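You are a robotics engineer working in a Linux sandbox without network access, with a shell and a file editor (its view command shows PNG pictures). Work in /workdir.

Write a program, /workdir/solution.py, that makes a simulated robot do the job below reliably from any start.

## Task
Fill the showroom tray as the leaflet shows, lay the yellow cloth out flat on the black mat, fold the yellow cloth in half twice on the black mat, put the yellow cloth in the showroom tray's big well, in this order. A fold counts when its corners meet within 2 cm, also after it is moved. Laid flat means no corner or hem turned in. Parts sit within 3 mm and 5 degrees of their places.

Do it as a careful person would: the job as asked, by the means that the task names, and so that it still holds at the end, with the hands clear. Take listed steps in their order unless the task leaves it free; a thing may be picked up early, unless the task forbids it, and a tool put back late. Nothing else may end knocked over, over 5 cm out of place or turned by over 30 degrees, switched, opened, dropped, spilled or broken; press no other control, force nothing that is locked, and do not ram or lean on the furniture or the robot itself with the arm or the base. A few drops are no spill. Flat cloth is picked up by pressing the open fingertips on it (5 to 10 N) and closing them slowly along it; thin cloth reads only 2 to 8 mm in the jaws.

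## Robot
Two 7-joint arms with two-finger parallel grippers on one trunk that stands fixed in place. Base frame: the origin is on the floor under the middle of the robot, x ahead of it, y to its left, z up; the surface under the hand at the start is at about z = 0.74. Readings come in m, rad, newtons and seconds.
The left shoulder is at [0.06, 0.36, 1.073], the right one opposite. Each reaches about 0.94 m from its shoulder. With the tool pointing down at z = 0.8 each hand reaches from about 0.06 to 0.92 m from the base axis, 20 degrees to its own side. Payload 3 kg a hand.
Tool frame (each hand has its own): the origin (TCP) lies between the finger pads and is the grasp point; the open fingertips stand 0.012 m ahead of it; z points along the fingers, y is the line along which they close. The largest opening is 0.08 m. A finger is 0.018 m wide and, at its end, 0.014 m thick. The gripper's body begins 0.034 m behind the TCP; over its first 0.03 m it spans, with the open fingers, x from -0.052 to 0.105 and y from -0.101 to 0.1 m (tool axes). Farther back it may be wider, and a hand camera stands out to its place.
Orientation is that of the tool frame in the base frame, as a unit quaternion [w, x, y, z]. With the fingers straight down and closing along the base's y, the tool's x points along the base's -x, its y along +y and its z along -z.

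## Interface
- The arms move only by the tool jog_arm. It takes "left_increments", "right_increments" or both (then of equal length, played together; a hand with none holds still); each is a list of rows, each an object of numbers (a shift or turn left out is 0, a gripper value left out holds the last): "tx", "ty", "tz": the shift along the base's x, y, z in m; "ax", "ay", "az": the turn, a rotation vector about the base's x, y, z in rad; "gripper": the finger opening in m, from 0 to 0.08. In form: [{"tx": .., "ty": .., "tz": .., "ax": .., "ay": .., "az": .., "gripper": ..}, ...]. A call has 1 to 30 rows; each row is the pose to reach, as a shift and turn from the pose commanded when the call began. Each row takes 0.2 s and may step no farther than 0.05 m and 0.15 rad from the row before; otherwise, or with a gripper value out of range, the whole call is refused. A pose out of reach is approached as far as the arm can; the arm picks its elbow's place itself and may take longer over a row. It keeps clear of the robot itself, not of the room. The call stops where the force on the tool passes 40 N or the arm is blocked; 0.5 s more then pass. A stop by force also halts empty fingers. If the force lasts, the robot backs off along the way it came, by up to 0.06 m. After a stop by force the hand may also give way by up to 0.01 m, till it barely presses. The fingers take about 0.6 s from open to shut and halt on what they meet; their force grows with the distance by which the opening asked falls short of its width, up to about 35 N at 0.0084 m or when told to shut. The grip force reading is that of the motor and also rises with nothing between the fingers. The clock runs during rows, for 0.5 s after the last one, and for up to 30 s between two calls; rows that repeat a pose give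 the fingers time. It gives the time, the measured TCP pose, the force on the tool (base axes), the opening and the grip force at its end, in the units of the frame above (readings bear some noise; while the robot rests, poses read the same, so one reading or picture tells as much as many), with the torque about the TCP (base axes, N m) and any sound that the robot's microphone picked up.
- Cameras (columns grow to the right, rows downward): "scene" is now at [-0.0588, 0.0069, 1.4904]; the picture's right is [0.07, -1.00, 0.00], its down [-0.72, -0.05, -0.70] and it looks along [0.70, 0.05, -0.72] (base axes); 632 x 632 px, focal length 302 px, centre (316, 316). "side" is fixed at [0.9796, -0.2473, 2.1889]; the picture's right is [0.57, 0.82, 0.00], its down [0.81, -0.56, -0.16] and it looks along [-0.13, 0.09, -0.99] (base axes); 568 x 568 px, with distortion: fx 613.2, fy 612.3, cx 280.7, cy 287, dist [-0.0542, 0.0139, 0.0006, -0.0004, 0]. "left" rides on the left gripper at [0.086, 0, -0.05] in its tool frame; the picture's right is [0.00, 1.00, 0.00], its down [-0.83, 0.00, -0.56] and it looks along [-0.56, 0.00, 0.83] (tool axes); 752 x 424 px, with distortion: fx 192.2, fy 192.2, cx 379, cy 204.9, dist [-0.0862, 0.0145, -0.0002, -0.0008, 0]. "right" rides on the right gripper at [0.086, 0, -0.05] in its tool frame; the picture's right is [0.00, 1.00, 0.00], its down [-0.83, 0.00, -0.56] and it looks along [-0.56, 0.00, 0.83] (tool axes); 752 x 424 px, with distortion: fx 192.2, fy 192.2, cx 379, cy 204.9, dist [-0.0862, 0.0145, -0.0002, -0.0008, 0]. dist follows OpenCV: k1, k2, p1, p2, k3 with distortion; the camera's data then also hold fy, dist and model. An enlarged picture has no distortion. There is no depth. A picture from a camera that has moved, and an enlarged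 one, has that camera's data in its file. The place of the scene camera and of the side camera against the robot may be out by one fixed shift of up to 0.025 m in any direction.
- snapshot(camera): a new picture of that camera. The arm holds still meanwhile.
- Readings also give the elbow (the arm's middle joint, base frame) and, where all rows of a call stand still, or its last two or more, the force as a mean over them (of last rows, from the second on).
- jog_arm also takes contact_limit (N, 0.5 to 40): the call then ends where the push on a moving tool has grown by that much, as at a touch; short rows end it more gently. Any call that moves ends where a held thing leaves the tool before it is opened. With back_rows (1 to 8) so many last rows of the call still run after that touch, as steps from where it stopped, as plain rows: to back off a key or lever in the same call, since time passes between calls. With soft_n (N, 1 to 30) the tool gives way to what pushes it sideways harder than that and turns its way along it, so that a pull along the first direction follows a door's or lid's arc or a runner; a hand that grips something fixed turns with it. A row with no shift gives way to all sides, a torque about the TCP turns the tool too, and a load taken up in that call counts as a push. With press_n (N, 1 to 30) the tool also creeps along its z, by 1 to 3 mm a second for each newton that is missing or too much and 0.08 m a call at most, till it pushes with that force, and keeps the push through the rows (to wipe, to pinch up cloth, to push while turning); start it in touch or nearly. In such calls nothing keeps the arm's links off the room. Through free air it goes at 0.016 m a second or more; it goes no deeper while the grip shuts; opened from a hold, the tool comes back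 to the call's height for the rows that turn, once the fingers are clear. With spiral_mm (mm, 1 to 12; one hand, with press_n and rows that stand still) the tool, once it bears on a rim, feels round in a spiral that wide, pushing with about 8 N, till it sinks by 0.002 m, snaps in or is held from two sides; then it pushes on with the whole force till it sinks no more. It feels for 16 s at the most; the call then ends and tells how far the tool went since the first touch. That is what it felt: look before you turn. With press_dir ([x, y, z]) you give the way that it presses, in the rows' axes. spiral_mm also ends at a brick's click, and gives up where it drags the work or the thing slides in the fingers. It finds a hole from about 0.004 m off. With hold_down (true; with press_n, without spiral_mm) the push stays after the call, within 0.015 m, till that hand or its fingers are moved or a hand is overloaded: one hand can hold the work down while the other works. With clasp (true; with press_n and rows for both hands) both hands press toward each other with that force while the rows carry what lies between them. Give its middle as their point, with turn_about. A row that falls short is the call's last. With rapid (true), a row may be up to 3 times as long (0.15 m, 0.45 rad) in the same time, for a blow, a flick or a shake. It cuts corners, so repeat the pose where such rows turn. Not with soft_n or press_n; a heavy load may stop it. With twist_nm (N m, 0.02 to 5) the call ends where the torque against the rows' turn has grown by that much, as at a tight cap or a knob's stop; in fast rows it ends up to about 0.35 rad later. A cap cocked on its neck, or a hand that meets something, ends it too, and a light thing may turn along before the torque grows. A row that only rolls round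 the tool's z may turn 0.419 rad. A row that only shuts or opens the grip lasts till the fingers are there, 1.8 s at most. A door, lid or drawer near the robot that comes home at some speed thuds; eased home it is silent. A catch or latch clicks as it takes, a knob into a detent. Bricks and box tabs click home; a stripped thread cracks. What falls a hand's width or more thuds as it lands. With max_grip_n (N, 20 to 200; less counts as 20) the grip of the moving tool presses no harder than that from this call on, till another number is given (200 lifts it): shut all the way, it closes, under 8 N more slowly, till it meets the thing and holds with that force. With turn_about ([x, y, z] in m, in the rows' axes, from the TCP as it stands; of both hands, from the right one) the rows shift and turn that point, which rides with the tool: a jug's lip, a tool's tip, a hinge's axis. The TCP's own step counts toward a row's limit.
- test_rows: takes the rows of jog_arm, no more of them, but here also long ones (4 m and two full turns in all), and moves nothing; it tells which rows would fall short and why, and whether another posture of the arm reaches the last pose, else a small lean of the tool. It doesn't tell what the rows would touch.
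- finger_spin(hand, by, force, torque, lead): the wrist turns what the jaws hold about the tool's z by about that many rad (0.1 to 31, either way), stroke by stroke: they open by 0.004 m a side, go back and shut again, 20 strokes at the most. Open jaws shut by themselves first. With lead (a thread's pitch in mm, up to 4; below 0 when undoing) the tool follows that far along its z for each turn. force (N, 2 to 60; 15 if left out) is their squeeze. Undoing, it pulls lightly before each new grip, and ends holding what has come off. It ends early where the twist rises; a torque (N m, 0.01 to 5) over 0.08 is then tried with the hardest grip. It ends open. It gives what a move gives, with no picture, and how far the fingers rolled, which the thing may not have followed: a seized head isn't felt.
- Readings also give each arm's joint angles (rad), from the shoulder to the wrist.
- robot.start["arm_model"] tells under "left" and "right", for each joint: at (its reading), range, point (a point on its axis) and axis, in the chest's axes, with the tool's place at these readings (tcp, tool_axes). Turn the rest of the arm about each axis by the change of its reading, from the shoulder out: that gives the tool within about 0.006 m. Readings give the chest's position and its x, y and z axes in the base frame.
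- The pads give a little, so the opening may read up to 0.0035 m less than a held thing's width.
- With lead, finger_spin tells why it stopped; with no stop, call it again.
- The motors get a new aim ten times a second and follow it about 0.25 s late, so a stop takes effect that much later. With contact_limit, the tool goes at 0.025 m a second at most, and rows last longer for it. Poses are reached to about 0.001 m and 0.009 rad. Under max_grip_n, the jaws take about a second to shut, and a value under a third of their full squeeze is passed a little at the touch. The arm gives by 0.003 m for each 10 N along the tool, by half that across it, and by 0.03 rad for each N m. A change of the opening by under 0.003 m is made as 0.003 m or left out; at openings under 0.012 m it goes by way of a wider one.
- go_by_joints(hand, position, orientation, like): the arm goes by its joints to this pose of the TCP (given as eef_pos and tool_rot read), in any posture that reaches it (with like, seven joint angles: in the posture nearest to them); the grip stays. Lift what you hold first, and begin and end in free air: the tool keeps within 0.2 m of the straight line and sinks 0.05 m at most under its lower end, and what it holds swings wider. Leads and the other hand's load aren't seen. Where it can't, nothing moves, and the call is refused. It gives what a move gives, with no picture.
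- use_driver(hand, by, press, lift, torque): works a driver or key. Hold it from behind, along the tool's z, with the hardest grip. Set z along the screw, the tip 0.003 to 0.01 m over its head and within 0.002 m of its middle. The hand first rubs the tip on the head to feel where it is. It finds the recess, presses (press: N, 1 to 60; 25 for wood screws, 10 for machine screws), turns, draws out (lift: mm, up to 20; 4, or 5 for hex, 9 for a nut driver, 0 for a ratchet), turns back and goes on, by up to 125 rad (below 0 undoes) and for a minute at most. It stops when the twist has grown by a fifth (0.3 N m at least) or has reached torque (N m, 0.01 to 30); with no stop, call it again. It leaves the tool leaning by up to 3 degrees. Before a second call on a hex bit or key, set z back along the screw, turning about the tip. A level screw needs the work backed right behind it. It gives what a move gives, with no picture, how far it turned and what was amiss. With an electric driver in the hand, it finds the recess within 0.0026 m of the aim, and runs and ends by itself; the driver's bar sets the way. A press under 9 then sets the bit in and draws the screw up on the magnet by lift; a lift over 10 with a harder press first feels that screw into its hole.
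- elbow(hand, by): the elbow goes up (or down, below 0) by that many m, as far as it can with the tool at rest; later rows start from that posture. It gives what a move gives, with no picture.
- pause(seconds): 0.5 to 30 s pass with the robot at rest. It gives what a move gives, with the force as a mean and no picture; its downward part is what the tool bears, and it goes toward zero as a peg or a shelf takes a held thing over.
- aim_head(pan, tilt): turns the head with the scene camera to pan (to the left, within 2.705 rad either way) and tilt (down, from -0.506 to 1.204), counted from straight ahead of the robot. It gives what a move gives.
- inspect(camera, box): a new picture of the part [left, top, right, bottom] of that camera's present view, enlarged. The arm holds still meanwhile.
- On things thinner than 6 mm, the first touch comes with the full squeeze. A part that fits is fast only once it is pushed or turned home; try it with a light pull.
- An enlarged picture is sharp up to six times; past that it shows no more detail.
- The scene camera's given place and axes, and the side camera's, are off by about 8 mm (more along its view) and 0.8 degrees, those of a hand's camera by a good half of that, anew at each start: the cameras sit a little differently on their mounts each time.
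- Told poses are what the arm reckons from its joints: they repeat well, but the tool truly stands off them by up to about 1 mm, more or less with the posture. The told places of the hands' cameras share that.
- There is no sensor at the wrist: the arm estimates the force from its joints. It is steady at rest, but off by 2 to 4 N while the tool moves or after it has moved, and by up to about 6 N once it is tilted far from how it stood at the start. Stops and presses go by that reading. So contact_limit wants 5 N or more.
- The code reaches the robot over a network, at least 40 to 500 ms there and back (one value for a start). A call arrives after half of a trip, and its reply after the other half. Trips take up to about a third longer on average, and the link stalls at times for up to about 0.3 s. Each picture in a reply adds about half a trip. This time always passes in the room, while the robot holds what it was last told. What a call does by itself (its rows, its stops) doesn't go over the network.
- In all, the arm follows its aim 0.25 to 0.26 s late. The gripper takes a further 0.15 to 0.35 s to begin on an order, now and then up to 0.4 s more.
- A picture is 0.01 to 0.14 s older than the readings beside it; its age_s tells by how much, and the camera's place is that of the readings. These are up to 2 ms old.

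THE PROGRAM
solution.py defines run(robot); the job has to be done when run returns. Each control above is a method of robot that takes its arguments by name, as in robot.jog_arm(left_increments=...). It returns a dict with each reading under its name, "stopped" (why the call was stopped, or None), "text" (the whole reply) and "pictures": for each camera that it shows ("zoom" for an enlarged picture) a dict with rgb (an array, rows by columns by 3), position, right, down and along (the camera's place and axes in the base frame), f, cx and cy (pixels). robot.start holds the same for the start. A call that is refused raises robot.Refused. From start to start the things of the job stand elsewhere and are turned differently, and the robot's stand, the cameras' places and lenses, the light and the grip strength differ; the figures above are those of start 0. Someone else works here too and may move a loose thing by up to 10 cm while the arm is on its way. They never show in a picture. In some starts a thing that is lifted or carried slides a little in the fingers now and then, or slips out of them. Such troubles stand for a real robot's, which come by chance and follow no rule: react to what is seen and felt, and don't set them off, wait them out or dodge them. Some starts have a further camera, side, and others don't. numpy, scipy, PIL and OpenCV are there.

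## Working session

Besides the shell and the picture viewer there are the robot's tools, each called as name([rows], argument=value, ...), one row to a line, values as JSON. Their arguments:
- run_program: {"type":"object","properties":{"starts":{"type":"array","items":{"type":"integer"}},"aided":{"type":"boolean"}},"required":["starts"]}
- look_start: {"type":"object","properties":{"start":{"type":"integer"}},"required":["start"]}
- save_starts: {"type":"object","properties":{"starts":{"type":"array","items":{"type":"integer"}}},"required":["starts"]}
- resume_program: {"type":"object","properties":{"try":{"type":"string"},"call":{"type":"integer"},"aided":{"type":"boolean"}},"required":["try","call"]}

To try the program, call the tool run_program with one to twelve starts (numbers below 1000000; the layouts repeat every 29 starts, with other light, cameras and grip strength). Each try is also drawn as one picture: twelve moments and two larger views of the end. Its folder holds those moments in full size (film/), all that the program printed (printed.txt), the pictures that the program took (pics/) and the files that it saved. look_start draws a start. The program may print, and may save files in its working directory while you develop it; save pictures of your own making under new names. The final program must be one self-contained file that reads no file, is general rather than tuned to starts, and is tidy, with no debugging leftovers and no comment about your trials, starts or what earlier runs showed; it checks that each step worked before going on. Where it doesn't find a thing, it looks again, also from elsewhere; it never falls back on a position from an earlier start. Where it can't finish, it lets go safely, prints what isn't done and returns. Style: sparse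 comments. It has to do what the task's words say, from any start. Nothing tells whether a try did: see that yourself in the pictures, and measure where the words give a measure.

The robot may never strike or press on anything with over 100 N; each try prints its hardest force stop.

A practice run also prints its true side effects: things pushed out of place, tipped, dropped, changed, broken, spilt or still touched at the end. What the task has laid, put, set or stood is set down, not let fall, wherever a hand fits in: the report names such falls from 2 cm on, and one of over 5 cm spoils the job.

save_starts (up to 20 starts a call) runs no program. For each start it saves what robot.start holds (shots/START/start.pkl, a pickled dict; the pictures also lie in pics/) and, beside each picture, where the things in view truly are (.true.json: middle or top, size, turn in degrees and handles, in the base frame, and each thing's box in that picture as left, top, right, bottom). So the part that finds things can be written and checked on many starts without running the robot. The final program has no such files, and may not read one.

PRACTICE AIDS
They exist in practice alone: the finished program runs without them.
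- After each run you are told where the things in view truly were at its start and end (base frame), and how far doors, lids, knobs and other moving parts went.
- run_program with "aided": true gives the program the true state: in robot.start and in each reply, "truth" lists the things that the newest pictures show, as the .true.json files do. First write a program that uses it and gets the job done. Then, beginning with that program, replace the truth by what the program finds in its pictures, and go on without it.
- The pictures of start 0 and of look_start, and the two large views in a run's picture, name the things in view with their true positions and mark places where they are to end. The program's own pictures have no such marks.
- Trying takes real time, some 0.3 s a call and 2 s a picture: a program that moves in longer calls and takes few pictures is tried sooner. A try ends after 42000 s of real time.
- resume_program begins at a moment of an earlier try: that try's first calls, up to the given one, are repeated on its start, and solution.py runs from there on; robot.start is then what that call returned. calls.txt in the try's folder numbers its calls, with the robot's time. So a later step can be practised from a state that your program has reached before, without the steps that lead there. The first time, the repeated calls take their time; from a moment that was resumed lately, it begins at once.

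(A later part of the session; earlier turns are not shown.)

View /workdir/runs/045_start101/sheet.png

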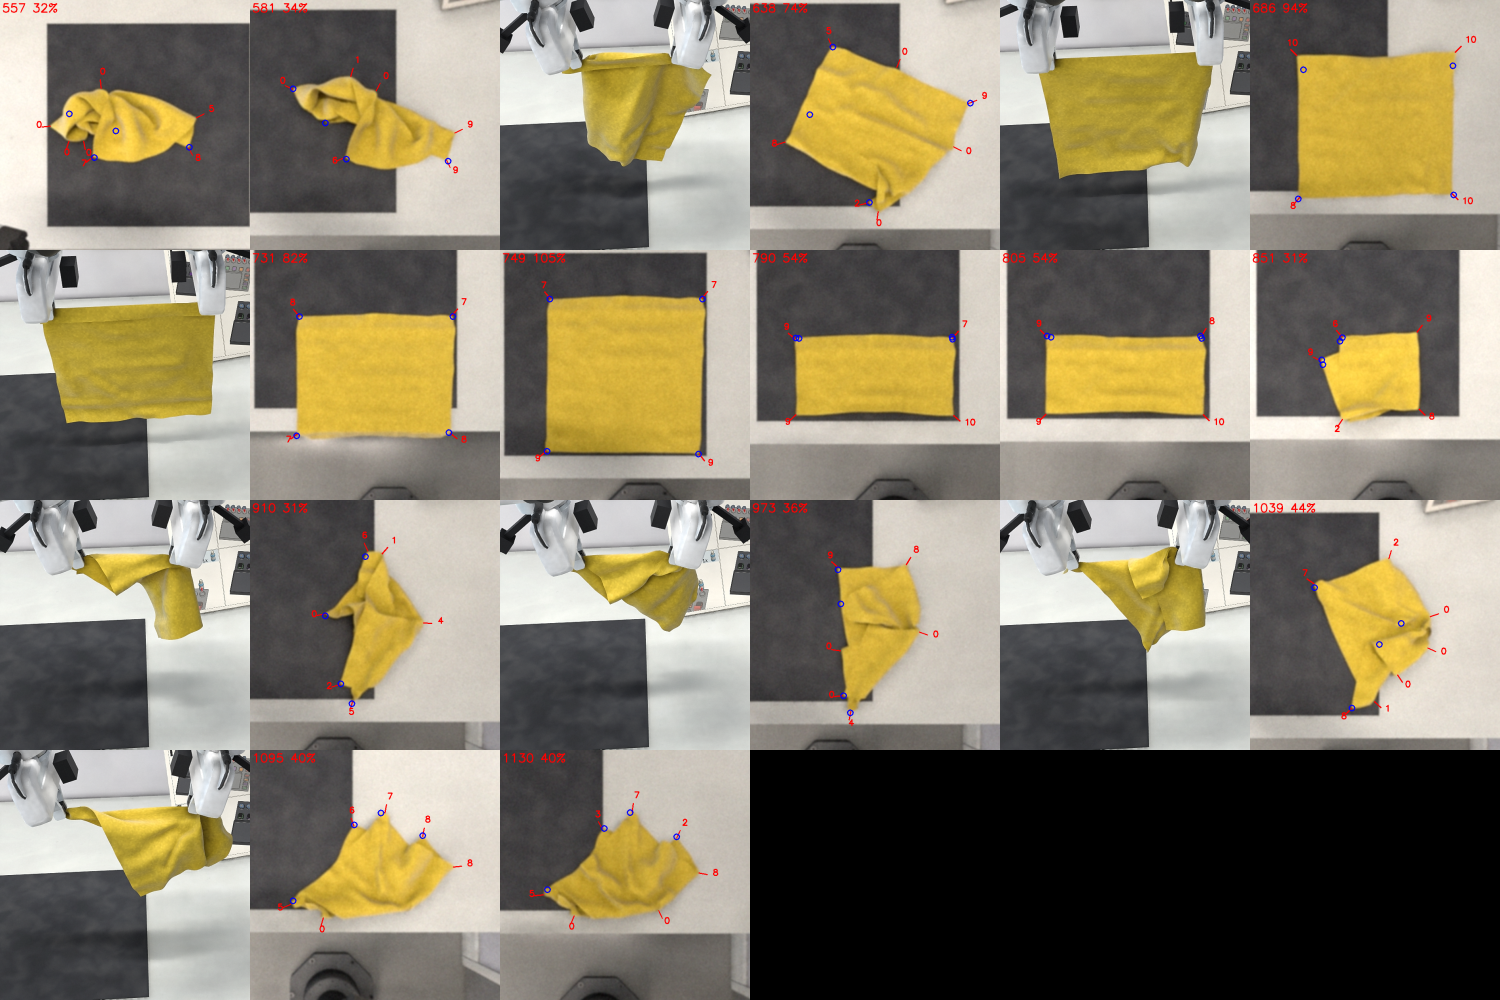

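View /workdir/runs/045_start102/sheet.png

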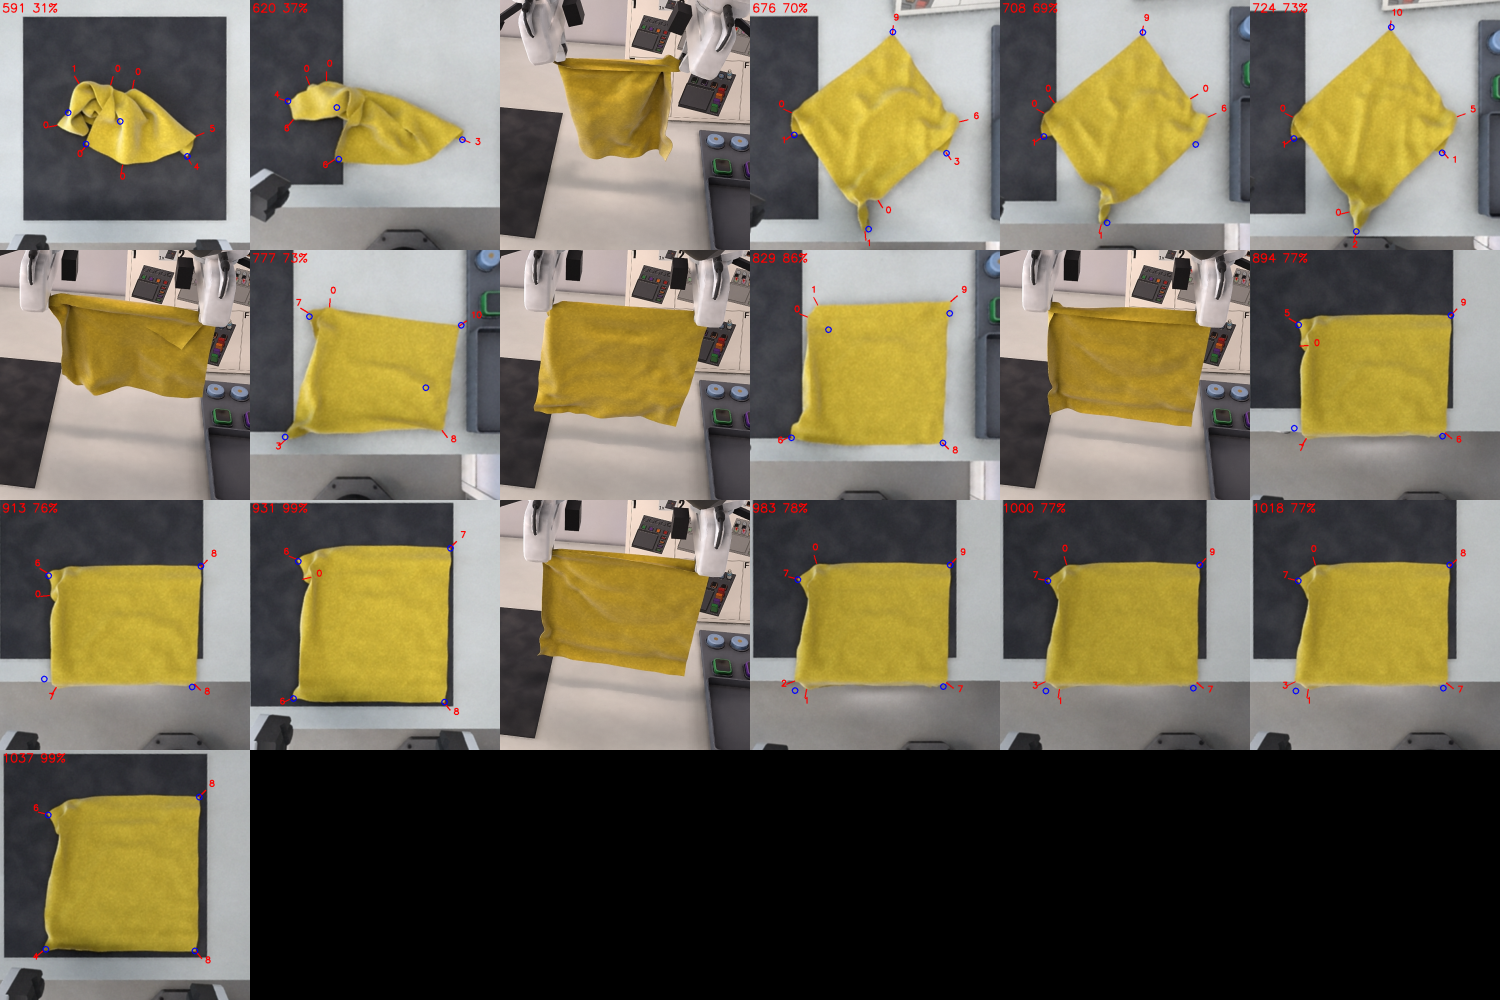

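View /workdir/runs/045_start104/sheet.png

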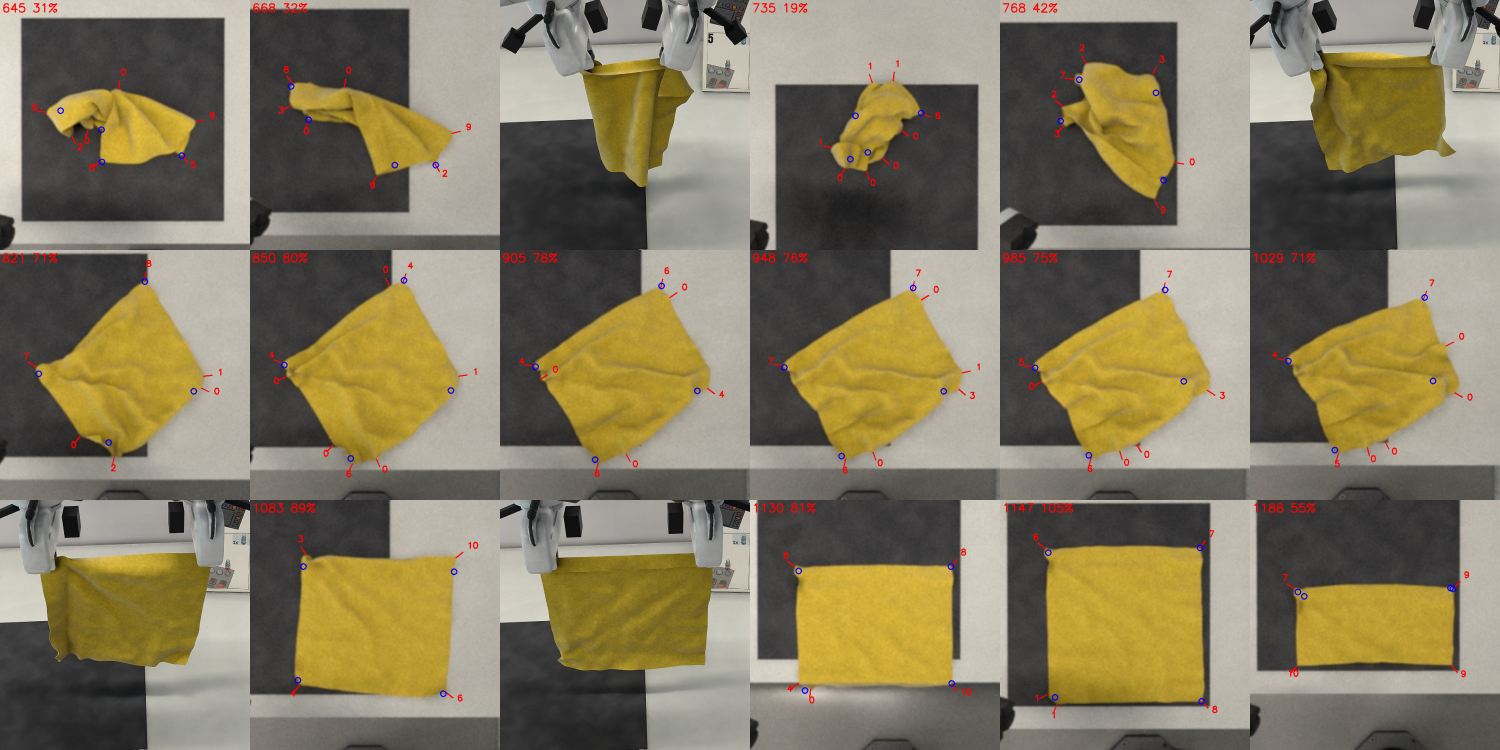

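View /workdir/runs/045_start105/sheet.png

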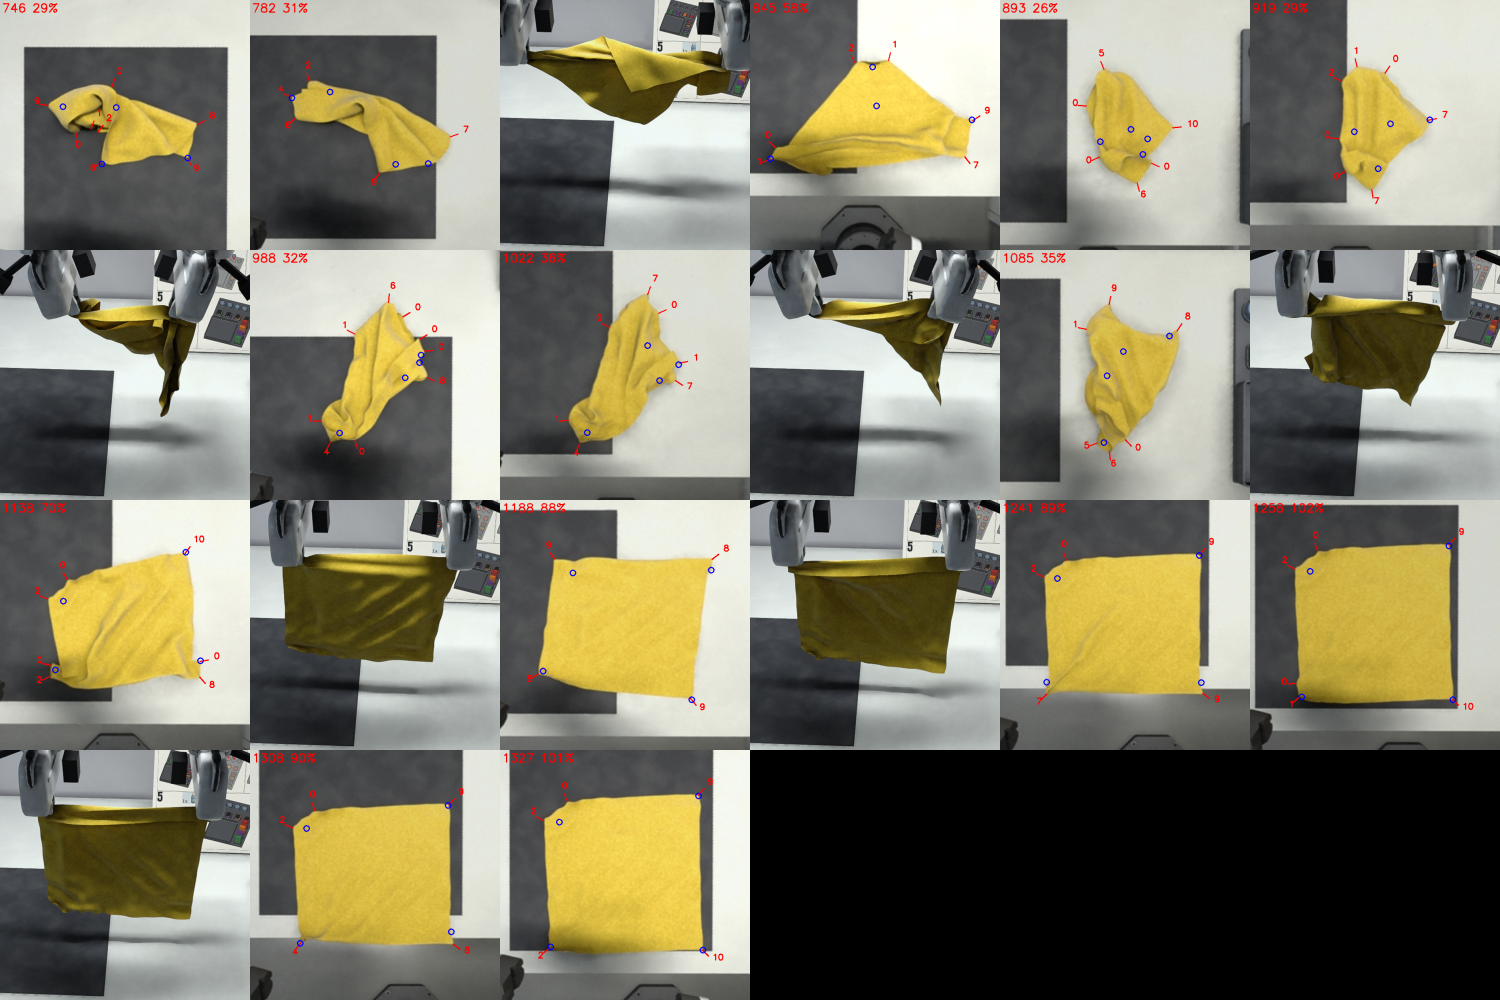

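```bash
cd /workdir && cat src/e_cloth.py
```

```text
# ---------------------------------------------------------------- seeing the cloth

SIDE, CELL, FRINGE = 0.27, 0.001, 0.002
AHEAD, LEFT = np.eye(2)
Tip = collections.namedtuple('Tip', 'pos inward merit index')


class Outline:
    """The rim of the yellow area that a view shows at this height, anticlockwise in steps of a millimetre.

    Its corners are the outermost points near right, far right, far left and near left.
    """

    def __init__(self, view, z, middle):
        grid = mesh(middle - 0.33, middle + 0.33, CELL)
        pixels = view.project(np.dstack([grid, np.full(grid.shape[:2], z)]))
        shown = view.sees(pixels, 1) & (sample(hand_mask(view), pixels) == 0)
        mask = ((sample(tint(view, 'yellow'), pixels) > 0.5) & shown).astype(np.uint8)
        mask = cv2.morphologyEx(mask, cv2.MORPH_CLOSE, np.ones((3, 3), np.uint8))
        rims = cv2.findContours(mask, cv2.RETR_EXTERNAL, cv2.CHAIN_APPROX_NONE)[0]
        rim = max(rims, key=cv2.contourArea, default=np.zeros((1, 1, 2), np.int32))
        self.z, self.area = z, cv2.contourArea(rim) * CELL ** 2
        self.found = self.area > 0.004
        if not self.found:
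            return
        self.middle = grid[cv2.drawContours(0 * mask, [rim], 0, 1, cv2.FILLED) > 0].mean(0)
        self.whole = ndimage.binary_erosion(shown, iterations=3)[rim[:, 0, 1], rim[:, 0, 0]].mean() > 0.98
        loop = grid[rim[:, 0, 1], rim[:, 0, 0]][np.arange(-1, len(rim))]
        run = np.r_[0, np.cumsum(np.linalg.norm(np.diff(ndimage.gaussian_filter1d(loop, 1, axis=0), axis=0), axis=1))]
        self.points = np.stack([np.interp(np.arange(0, run[-1], CELL), run, loop[:, k]) for k in range(2)], -1)
        self.tips = [self.tip(view, k) for k in self.bends()]
        axis = along(wrap(math.radians(cv2.minAreaRect((self.points / CELL).astype(np.float32))[2]), QUARTER))
        self.corners = np.array([self.points[np.argmax(self.points @ (ahead * axis + left * perp(axis)))]
                                 for ahead, left in ((-1, -1), (1, -1), (1, 1), (-1, 1))])
        hems = np.roll(self.corners, -1, axis=0) - self.corners
        depth = np.min([(self.points - a) @ perp(unit(hem)) for a, hem in zip(self.corners, hems)], axis=0)
        self.sides, self.dent, self.bulge = np.linalg.norm(hems, axis=1), depth.max(), -depth.min()

    def stretch(self, first, last):
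        return self.points[np.arange(first, last + 1) % len(self.points)]

    def bends(self):
        back, ahead = (np.roll(self.points, n, axis=0) - self.points for n in (14, -14))
        turn = np.arctan2(ahead[:, 0] * back[:, 1] - ahead[:, 1] * back[:, 0], -(ahead * back).sum(1))
        return np.flatnonzero((turn > 0.5) & (turn == ndimage.maximum_filter1d(turn, 25, mode='wrap')))

    def tip(self, view, k):
        """A bend of the rim, with a merit that tells how much it looks like one of the cloth's own corners."""
        sides, rough = [], 0.0
        for points in (self.stretch(k + 3, k + 28), self.stretch(k - 28, k - 3)):
            _, spread, axes = np.linalg.svd(points - points.mean(0))
            sides.append(axes[0] * np.sign(axes[0] @ (points.mean(0) - self.points[k])))
            rough += spread[1] / 5
        blunt = math.acos(np.clip(sides[0] @ sides[1], -1, 1)) - QUARTER
        patch = self.points[k] + lattice(*[np.linspace(0.006, 0.036, 11)] * 2) @ np.array(sides)
        light = sample(cv2.blur(view.rgb[..., 0], (3, 3)), view.project(np.c_[patch, np.full(len(patch), self.z)]))
        shade = light.std() / max(light.mean(), 1)
        merit = math.exp(-(blunt / (0.5 if blunt > 0 else 1.0)) ** 2 - (rough / 0.004) ** 2 - (shade / 0.12) ** 2)
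        return Tip(self.points[k], unit(sides[0] + sides[1]), merit, k)

    def edge_point(self, direction, start=None):
        """Where a line from the middle leaves the cloth in this direction."""
        offsets = self.points - (self.middle if start is None else start)
        return self.points[np.argmax(offsets @ direction - 30 * np.abs(offsets @ perp(direction)))] - FRINGE * direction

    def still_in(self, view, spot):
        """Whether this newer view shows the rim near that spot in the same place."""
        chords = np.roll(self.points, -15, axis=0) - np.roll(self.points, 15, axis=0)
        inward = perp(chords.T).T / np.linalg.norm(chords, axis=1, keepdims=True)
        probes = self.points + 0.012 * np.array([inward, -inward])
        pixels = view.project(np.dstack([probes, np.full(probes.shape[:2], self.z)]))
        shown = (view.sees(pixels, 2) & (sample(hand_mask(view), pixels) == 0)).all(0)
        shown &= np.linalg.norm(self.points - spot, axis=1) < 0.17
        inside, outside = sample(tint(view, 'yellow'), pixels)[:, shown] > 0.5
        return np.sum(~inside | outside) <= 0.2 * shown.sum()


def front_edge(view, mat, table):
    """How far ahead the table begins: at the first big change of colour on this side of the mat."""
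    grid = mesh(mat.pos[:2] - [MAT.half[0] + 0.15, 0.15], mat.pos[:2] + [-MAT.half[0] - 0.006, 0.15], 0.002)[::-1]
    pixels = view.project(np.dstack([grid, np.full(grid.shape[:2], table)]))
    colours = sample(view.rgb, pixels).astype(float)
    change = np.linalg.norm(colours - np.median(colours[:5], axis=(0, 1)), axis=-1)
    clear = view.sees(pixels, 1) & (sample(hand_mask(view), pixels) == 0) & (sample(tint(view, 'yellow'), pixels) < 0.3)
    steps = np.flatnonzero(((change > 35) & clear).sum(1) > 0.6 * clear.sum(1))
    return grid[steps[0], 0, 0] if len(steps) else None


# ---------------------------------------------------------------- handling the cloth

class Hands:
    """Moves with cloth in the fingers. A grip is the fingertips' offset from the held middle, and the hand's angles."""

    def __init__(self, room):
        self.room, self.rig = room, room.rig
        self.surface = room.mat.pos[2]

    def toe(self, arm, spot, yaw, pitches):
        """The pose with the fingertips' lowest edge on this spot, at the first of these pitches in reach."""
        for pitch in pitches:
            toe = tool_rot([yaw, pitch, 0]) @ [-0.009 * np.sign(pitch), 0, TIP]
            pose = arm.unwrap(np.r_[at(spot, self.surface + 0.001) - toe, yaw, pitch, 0])
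            if min(arm.slack([pose, raised(pose, 0.05)])) > 0.008:
                return pose
        return None

    def held(self, grips, middle, rise, tilt=0 * UP):
        """Poses for these grips; a hand leans toward its shoulder as far as it must to get there."""
        poses = {}
        for arm, (offset, angles) in grips.items():
            point, axis = at(middle + offset, self.surface + rise), at(perp(along(arm.azimuth(middle + offset))), 0)
            for lean in np.arange(0, 0.31 + min(3 * rise, 0.4), 0.05):
                rot = rot_vec(-lean * axis) @ rot_vec(tilt) @ tool_rot(angles)
                poses[arm] = [np.r_[point - TIP * rot[:, 2], tool_angles(rot, angles[0])]]
                if arm.slack(poses[arm][0]) > 0.015:
                    break
        return poses

    def grips(self, arms):
        """The held middle and the grips, as the hands stand."""
        tips = {arm: (arm.pos + TIP * arm.rot[:, 2])[:2] for arm in arms}
        middle = np.mean(list(tips.values()), axis=0)
        return middle, {arm: (tips[arm] - middle, arm.angles.copy()) for arm in arms}

    def press(self, arms, openings, force, drift=(0, 0)):
        rows = [{'gripper': float(w), 'tx': float(drift[0] * w), 'ty': float(drift[1] * w)} for w in openings]
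        for arm in arms:
            arm.opening = float(openings[-1])
        return self.rig.jog(dict.fromkeys(arms, rows), press_n=force, press_dir=[0, 0, -1], max_grip_n=200)

    def rise(self, arms, by=0.1):
        return self.rig.go({arm: [raised(arm.pose, min(by, 0.02)), raised(arm.pose, by)] for arm in arms}, speed=0.1)

    def withdraw(self):
        """Bring both hands up and well apart."""
        rig = self.rig
        low = [arm for arm in rig.arms if arm.pos[2] < self.surface + 0.1]
        if low:
            self.rise(low)
        if rig.left.pos[1] - rig.right.pos[1] < 0.3:
            rig.go({arm: [arm.pose + [0, arm.side * 0.14, 0.03, 0, 0, 0]] for arm in rig.arms})

    def touch_down(self, cloth, poses, opening, force):
        """Press the open fingertips on the cloth at these poses, unless it has moved or the way is blocked."""
        room, rig = self.room, self.rig
        self.withdraw()
        for arm in rig.arms:
            if arm not in poses:
                room.park(arm)
        for arm, pose in poses.items():
            apart = at(arm.side * 0.12 * LEFT * (len(poses) - 1), 0.13)
            if not room.travel(arm, pose + np.r_[apart, 0, 0, 0], opening):
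                return False
        if not rig.go({arm: [raised(pose, 0.06)] for arm, pose in poses.items()}, opening=opening):
            return False
        arm = next(iter(poses))
        if cloth and not cloth.still_in(arm.camera.snap(), poses[arm][:2]):
            note('the cloth has moved')
            return False
        if not rig.go({arm: [raised(pose, 0.006)] for arm, pose in poses.items()}, speed=0.07):
            return False
        return not self.press(poses, [opening] * 5, force)['stopped']

    def pinch(self, cloth, poses, opening=0.04, force=7):
        """Gather the top layer between the fingertips; tell whether every hand has it."""
        if not self.touch_down(cloth, poses, opening, force):
            return False
        if self.press(poses, np.r_[np.arange(opening, 0, -0.005)[1:], 0, 0, 0], force)['stopped']:
            self.press(poses, [0] * 4, force)
        self.rise(poses, 0.012)
        note('pinched', *[arm.width for arm in poses])
        if all(map(self.holds, poses)):
            return True
        self.smooth_out(poses)
        return False

    @staticmethod
    def holds(arm):
        return 0.0008 < arm.width < 0.02

    def smooth_out(self, arms, way=(0, 0)):
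        """Let go with the fingertips pressed down, which irons out the pinched ruck (toward that way)."""
        self.rig.go({arm: [level(arm.pose, self.surface + TIP + 0.007)] for arm in arms}, speed=0.05)
        self.press(arms, [0, 0, 0], 6)
        self.press(arms, np.r_[np.linspace(0.012, 0.052, 6), 0.052, 0.052], 6, np.multiply(way, 0.5))
        self.rise(arms)

    def let_go(self, arms):
        self.rig.jog({arm: [{'gripper': w} for w in (0.012, 0.02, 0.025, 0.025, 0.025)] for arm in arms})
        for arm in arms:
            arm.opening = 0.025
        self.rise(arms)

    def carry(self, grips, *stops, **options):
        """Take the held cloth through these (middle, rise, tilt); if that fails, put it down on the mat."""
        path = [self.held(grips, *stop) for stop in stops]
        arrived = self.rig.go({arm: [poses[arm][0] for poses in path] for arm in grips}, **options)
        if all(map(self.holds, grips)) and (arrived or 'contact_limit' in options):
            return True
        note('carry failed', self.rig.last['stopped'], *[arm.width for arm in grips])
        self.put_down(list(grips))
        return False

    def put_down(self, arms):
        if any(map(self.holds, arms)):
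            middle, grips = self.grips(arms)
            spot = self.room.tray.pos[:2] + [0.03, 0.37]
            high = max(arms[0].pos[2] - self.surface, 0.3 * (middle[1] < spot[1] - 0.15))
            for stop in ((middle, high), (spot + 0.08 * AHEAD, high), (spot, 0.015)):
                self.rig.go(self.held(grips, *stop), speed=0.12)
        self.let_go(arms)

    def lay(self, grips, end, way, length, tilt):
        """Lay the hanging cloth out behind the hands, which go that way to the end."""
        tilt = tilt * at(perp(way), 0)
        return self.carry(grips, (end - (length + 0.04) * way, length + 0.01, tilt), speed=0.15) and \
            self.carry(grips, (end - 0.04 * way, 0.022, tilt / (1 + (length > 0.2))), speed=0.11) and \
            self.carry(grips, (end, 0.009, tilt * (length < 0.2)), speed=0.06)

    def slide(self, cloth, spot, shift, opening=0.07, pitches=(0, 0.15, 0.3, 0.45, 0.6)):
        """Draw the cloth along under the open fingertips."""
        options = [(arm, [self.toe(arm, p, heading(shift) + turn, [pitch]) for p in (spot, spot + shift + 0.008 * unit(shift))])
                   for pitch in pitches for arm in self.rig.arms for turn in (0, math.pi)]
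        arm, (start, end) = next((way for way in options if all(pose is not None for pose in way[1])), (None, (0, 0)))
        if arm is None or not self.touch_down(cloth, {arm: start}, opening, 5):
            note('no slide', arm and arm.name)
            return False
        ends = [arm.pose + np.r_[shift + extra * unit(shift), 0, 0, 0, 0] for extra in (0.008, 0)]
        arm.go(*ends, speed=0.05, press_n=5, press_dir=[0, 0, -1])
        return self.rise([arm], 0.06)


class Folder(Hands):
    def __init__(self, room):
        super().__init__(room)
        self.where, self.front = room.mat.pos[:2], None
        self.home = room.mat.pos[:2] - 0.03
        self.bench = np.array([room.mat.pos[0] - 0.05, max(0.03, room.tray.pos[1] + 0.27)])
        self.folds = self.rounds = 0
        self.rucks = []
        self.chance = np.random.default_rng(0)

    # -- looking

    def view_of(self, spot):
        """A picture from straight above, clear of the fingers."""
        room, rig = self.room, self.rig
        arm = rig.left if spot[1] > room.tray.pos[1] + 0.2 else rig.right
        self.withdraw()
        room.park(rig.other(arm))
        yaw = arm.azimuth(spot)
        eye = at(spot - 0.1 * along(yaw), self.surface + 0.35)
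        room.travel(arm, np.r_[eye - tool_rot([yaw, 0.6, 0]) @ LENS_PLACE, yaw, 0.6, 0], 0.08)
        return arm.camera.zoom(cube(at(spot, self.surface), [0.24, 0.24, 0]))

    def look(self):
        room = self.room
        for self.where in (self.where, room.mat.pos[:2], self.bench, room.tray.pos[:2]):
            for _ in range(3):
                view = self.view_of(self.where)
                cloth = Outline(view, room.floor(self.where) + 0.004, self.where)
                self.front = self.front or front_edge(view, room.mat, room.table)
                if not cloth.found:
                    break
                off, self.where = norm(cloth.middle - self.where), cloth.middle
                if cloth.whole and off < 0.1:
                    break
            if cloth.found:
                note('look', cloth, self)
                return cloth
        raise Trouble('the cloth was not found')

    def hanging(self, middle, rise):
        """The cloth as it hangs from the hands, seen from the head: its length, its area and its heavier side."""
        points = lattice([middle[0]], middle[1] + np.arange(-0.2, 0.2, 0.004), self.surface + np.arange(rise, 0, -0.004))
        view = self.rig.head.zoom(points)
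        mask = sample(tint(view, 'yellow'), view.project(points)).reshape(100, -1) > 0.5
        note('hanging', view)
        return 0.004 * np.sum(mask.sum(0) > 10), 0.004 ** 2 * mask.sum(), 1 if mask[50:].sum() > mask[:50].sum() else -1

    # -- laying it flat

    def pairs(self, cloth):
        """Ways to take two tips of the cloth: (merit, spots for the left and the right hand, side that they lie on)."""
        for a, b in itertools.permutations(cloth.tips, 2):
            line, span = unit(a.pos - b.pos), norm(a.pos - b.pos)
            way = np.sign((cloth.middle - a.pos) @ perp(line))
            spots = [tip.pos + 0.024 * tip.inward + 0.008 * way * perp(line) for tip in (a, b)]
            if norm(spots[0] - spots[1]) < 0.095 or abs(wrap(heading(spots[0] - spots[1]) - 1.75)) > 1.0:
                continue
            first, last = (a.index, b.index)[::-int(way)]
            between = cloth.stretch(first, last + len(cloth.points) * (last < first))
            notch = np.max((between - a.pos) @ perp(line) * way)
            rucked = sum(norm(tip.pos - ruck) < 0.04 for tip in (a, b) for ruck in self.rucks)
            hem = math.exp(-((len(between) * CELL - SIDE) / 0.035) ** 2) * (cloth.area > 0.4 * SIDE ** 2)
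            merit = a.merit + b.merit + (1 + hem) * math.sqrt(a.merit * b.merit) + min(span, SIDE) + 0.5 * hem - \
                25 * notch - 0.5 * (way > 0) - 0.1 * rucked ** 2 * (1 + 2 * (way > 0 or span < 0.2))
            yield merit + self.chance.normal(0, 0.2 * (self.rounds > 3)), spots, way

    def spread(self, cloth):
        """Take two tips, pull the cloth taut between them and lay it out."""
        rig, arms = self.rig, self.rig.arms
        self.rounds += 1
        pairs = sorted(self.pairs(cloth), key=lambda pair: -pair[0])
        for merit, spots, way in pairs:
            line = spots[0] - spots[1]
            poses = {arm: self.toe(arm, spot, heading(arm.side * line), (0, -0.3)[int(norm(line) < 0.19):])
                     for arm, spot in zip(arms, spots)}
            if all(pose is not None for pose in poses.values()):
                break
            note('out of reach', round(merit, 2), *spots)
            if abs(np.mean(spots, axis=0)[1] - self.bench[1]) > 0.06:
                return self.move(cloth, self.bench - cloth.middle)
        else:
            return self.fetch(cloth)
        note('pair', round(merit, 2), *spots, way)
        if not self.pinch(None, poses):
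            return None
        middle, grips = self.grips(arms)

        def apart(width, turn=0.0):
            return {arm: (arm.side * width / 2 * along(QUARTER + turn),
                          np.array([arm.side * QUARTER + turn, -0.3 * (width < 0.19), 0])) for arm in arms}

        width = 2 * norm(grips[rig.left][0]) - 0.003
        wide = {arm: (arm.side * 0.18 * LEFT, angles) for arm, (_, angles) in apart(width).items()}
        if not (self.carry(grips, (middle, 0.12), speed=0.15) and self.carry(apart(width), (self.bench, 0.3)) and
                self.carry(wide, (self.bench, 0.3), speed=0.025, contact_limit=5)):
            return None
        width = 2 * norm(self.grips(arms)[1][rig.left][0]) - 0.008
        length, area, heavy = self.hanging(self.bench, 0.3)
        note('taut', round(width, 3), round(length, 3), round(area / SIDE ** 2, 2), heavy)
        full = way < 0 and 0.2 < width < SIDE and area > 0.68 * SIDE ** 2 and length > 0.19
        turn, tilt = 0.0, 0.6
        if full:
            end, way = np.array([self.front - 0.03, self.home[1]]), -AHEAD
        elif width < 0.19:
            # Laid aslant, the hem that hangs straight from one hand comes to lie where both hands can take it.
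            turn = -0.9 * heavy
            end, way = np.array([self.front + 0.06 + 0.4 * width, self.bench[1] + 0.03 + 0.06 * heavy]), -along(turn)
        elif way < 0:
            end, way = np.array([self.front + 0.06, self.bench[1]]), -AHEAD
        else:
            end, way, tilt = np.array([self.front + 0.26, self.bench[1]]), AHEAD, 0
        grips = apart(width, turn)
        self.where, self.rucks = end - 0.11 * way, [end + offset for offset, _ in grips.values()] * (not full)
        if self.lay(grips, end, way, np.clip(length, 0.21, 0.26), tilt):
            return self.let_go(arms) if full else self.smooth_out(arms, way)
        return None

    def move(self, cloth, shift):
        """Draw the whole cloth along by its leading side."""
        spot = cloth.edge_point(unit(shift)) - 0.025 * unit(shift)
        if self.slide(None, spot, shift):
            self.where, self.rucks = cloth.middle + shift, [ruck + shift for ruck in self.rucks]
        else:
            self.fetch(cloth)

    def fetch(self, cloth):
        """Lift the cloth by one point and put it down where both hands get at it."""
        spots = [tip.pos + 0.026 * tip.inward for tip in sorted(cloth.tips, key=lambda tip: -tip.merit)]
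        for spot, arm, turn in itertools.product([cloth.middle, *spots], self.rig.arms, (0, 0.8, 1.6, 2.4)):
            pose = self.toe(arm, spot, arm.azimuth(spot) + arm.side * turn, (0, 0.3, 0.6))
            if pose is None:
                continue
            pose[2] += self.room.floor(spot) - self.room.table
            if self.room.gap(arm, raised(pose, 0.004), 0.04)[0] > 0.001:
                middle, grips = None, None
                if self.pinch(None, {arm: pose}):
                    middle, grips = self.grips([arm])
                    self.where = self.bench
                    if self.carry(grips, (middle, 0.32), speed=0.12) and \
                            self.lay(grips, self.bench - 0.08 * AHEAD, -AHEAD, 0.18, 0):
                        self.let_go([arm])
                return
        raise Trouble('the cloth is out of reach')

    # -- folding

    def fold_once(self, cloth):
        """Lift the flat cloth by the middles of its side hems, and lay it down doubled."""
        near_right, far_right, far_left, near_left = cloth.corners
        across = unit(far_left + near_left - far_right - near_right)
        middles = (far_left + near_left) / 2, (far_right + near_right) / 2
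        poses = {}
        for arm, middle in zip(self.rig.arms, middles):
            spot = cloth.edge_point(arm.side * across, middle) - arm.side * 0.008 * across
            spot += perp(across) * ((middle - spot) @ perp(across))
            poses[arm] = self.toe(arm, spot, heading(arm.side * across), (0, -0.15, -0.3))
        if any(pose is None for pose in poses.values()):
            return self.move(cloth, self.home - 0.01 - cloth.middle)
        if not self.pinch(cloth, poses):
            return None
        middle, grips = self.grips(poses)
        end = np.array([self.room.mat.pos[0] - MAT.half[0] + 0.025, self.home[1]])
        square = {arm: (arm.side * norm(offset) * LEFT, np.array([arm.side * QUARTER, angles[1], 0]))
                  for arm, (offset, angles) in grips.items()}
        self.folds, self.where = 1, end + 0.07 * AHEAD
        if self.carry(grips, (middle, 0.145), speed=0.12) and self.lay(square, end, -AHEAD, SIDE / 2, 0.3):
            self.let_go(poses)
        return None

    def fold_again(self, cloth):
        """Lift the strip by the middles of its fold and of its lower hem, and lay it down doubled."""
        left, right = self.rig.arms
        near_right, far_right, far_left, near_left = cloth.corners
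        ahead = -perp(unit(far_left + near_left - far_right - near_right))
        middle, yaw = cloth.corners.mean(0), heading(ahead)
        peel = self.toe(left, cloth.edge_point(ahead, middle) - 0.012 * ahead, yaw, (-0.3, -0.15))
        if peel is None or not self.touch_down(cloth, {left: peel}, 0.04, 5):
            return
        left.go(left.pose - np.r_[0.013 * ahead, 0, 0, 0, 0], speed=0.02, press_n=5, press_dir=[0, 0, -1])
        self.rise([left])
        cloth = self.look()
        poses = {left: self.toe(left, cloth.edge_point(ahead, middle) - 0.003 * ahead, yaw, (-0.3, -0.15)),
                 right: self.toe(right, cloth.edge_point(-ahead, middle) + 0.004 * ahead, yaw, (0.5, 0.65))}
        if any(pose is None for pose in poses.values()) or not self.pinch(cloth, poses):
            return
        middle, grips = self.grips(poses)
        end = np.array([middle[0], max(0.1, self.room.mat.pos[1] - MAT.half[1] + 0.02)])
        self.folds, self.where = 2, end + 0.07 * LEFT
        if self.carry(grips, (middle, 0.145), speed=0.1) and self.lay(grips, end, -perp(ahead), SIDE / 2, 0.2):
            self.let_go(poses)

    def stow(self, cloth):
        """Lift the packet by its closed corner and lay it along the diagonal of the big well."""
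        arm, tray = self.rig.right, self.room.tray
        inward = unit(cloth.corners[2] - cloth.corners[0])
        pose = self.toe(arm, cloth.edge_point(-inward, cloth.corners[0]) + 0.012 * inward, heading(inward), (0.3, 0.45, 0.6))
        if pose is None or not self.pinch(cloth, {arm: raised(pose, 0.002)}, 0.06, 5):
            return
        middle, grips = self.grips([arm])
        way = along(tray.yaw + 1.5 * QUARTER)
        turned = {arm: (0 * way, arm.angles + [wrap(heading(-way) - arm.angles[0]), 0, 0])}
        end, floor = tray.pos[:2] + 0.075 * way, tray.pos[2] - self.surface
        self.where = tray.pos[:2]
        if self.carry(grips, (middle, 0.22), speed=0.1) and self.carry(turned, (end - 0.185 * way, floor + 0.213), speed=0.15) and \
                self.carry(turned, (end - 0.18 * way, floor + 0.178), (end - 0.04 * way, floor + 0.028), (end, floor + 0.009), speed=0.08):
            self.let_go([arm])

    # -- the whole

    @staticmethod
    def measures(cloth, depth, width, short, long, flaw):
        """Whether the cloth lies as a neat rectangle of this size, square to the robot."""
        off = cloth.sides - [depth, width, depth, width]
        return -short < off.min() and off.max() < long and cloth.dent < flaw and cloth.bulge < 0.02 and \
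            abs(heading(cloth.corners[1] - cloth.corners[0])) < 0.3

    def flat(self, cloth):
        diagonals = np.linalg.norm(cloth.corners[:2] - cloth.corners[2:], axis=1)
        return self.measures(cloth, SIDE, SIDE, 0.012, 0.02, 0.008) and diagonals.min() > 0.372 and cloth.area > SIDE ** 2

    def on_mat(self, cloth):
        return self.room.off_mat(cloth.points).max() < 0

    def in_well(self, cloth):
        tray = self.room.tray
        return rim_distance((cloth.points - tray.pos[:2]) @ tray.rot[:2, :2], (0.087, 0.089), 0).max() < 0.006

    def finish(self):
        for _ in range(24):
            cloth = self.look()
            if self.folds == 2 and self.measures(cloth, SIDE / 2, SIDE / 2, 0.025, 0.025, 0.03):
                if self.in_well(cloth):
                    return
                if self.on_mat(cloth):
                    self.stow(cloth)
                    continue
            if self.folds and self.measures(cloth, SIDE / 2, SIDE, 0.015, 0.015, 0.015) and self.on_mat(cloth):
                self.fold_again(cloth)
                continue
            self.folds = 0
            if self.room.off_tray(cloth.points).min() < 0:
                self.fetch(cloth)
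            elif cloth.points[:, 0].min() < self.front + 0.004:
                self.move(cloth, max(0.06, self.home[0] + SIDE / 2 - cloth.edge_point(AHEAD)[0]) * AHEAD)
            elif not self.flat(cloth):
                self.spread(cloth)
            elif not self.on_mat(cloth):
                self.move(cloth, self.home - cloth.middle)
            else:
                self.fold_once(cloth)
        raise Trouble('the cloth would not come right')
```

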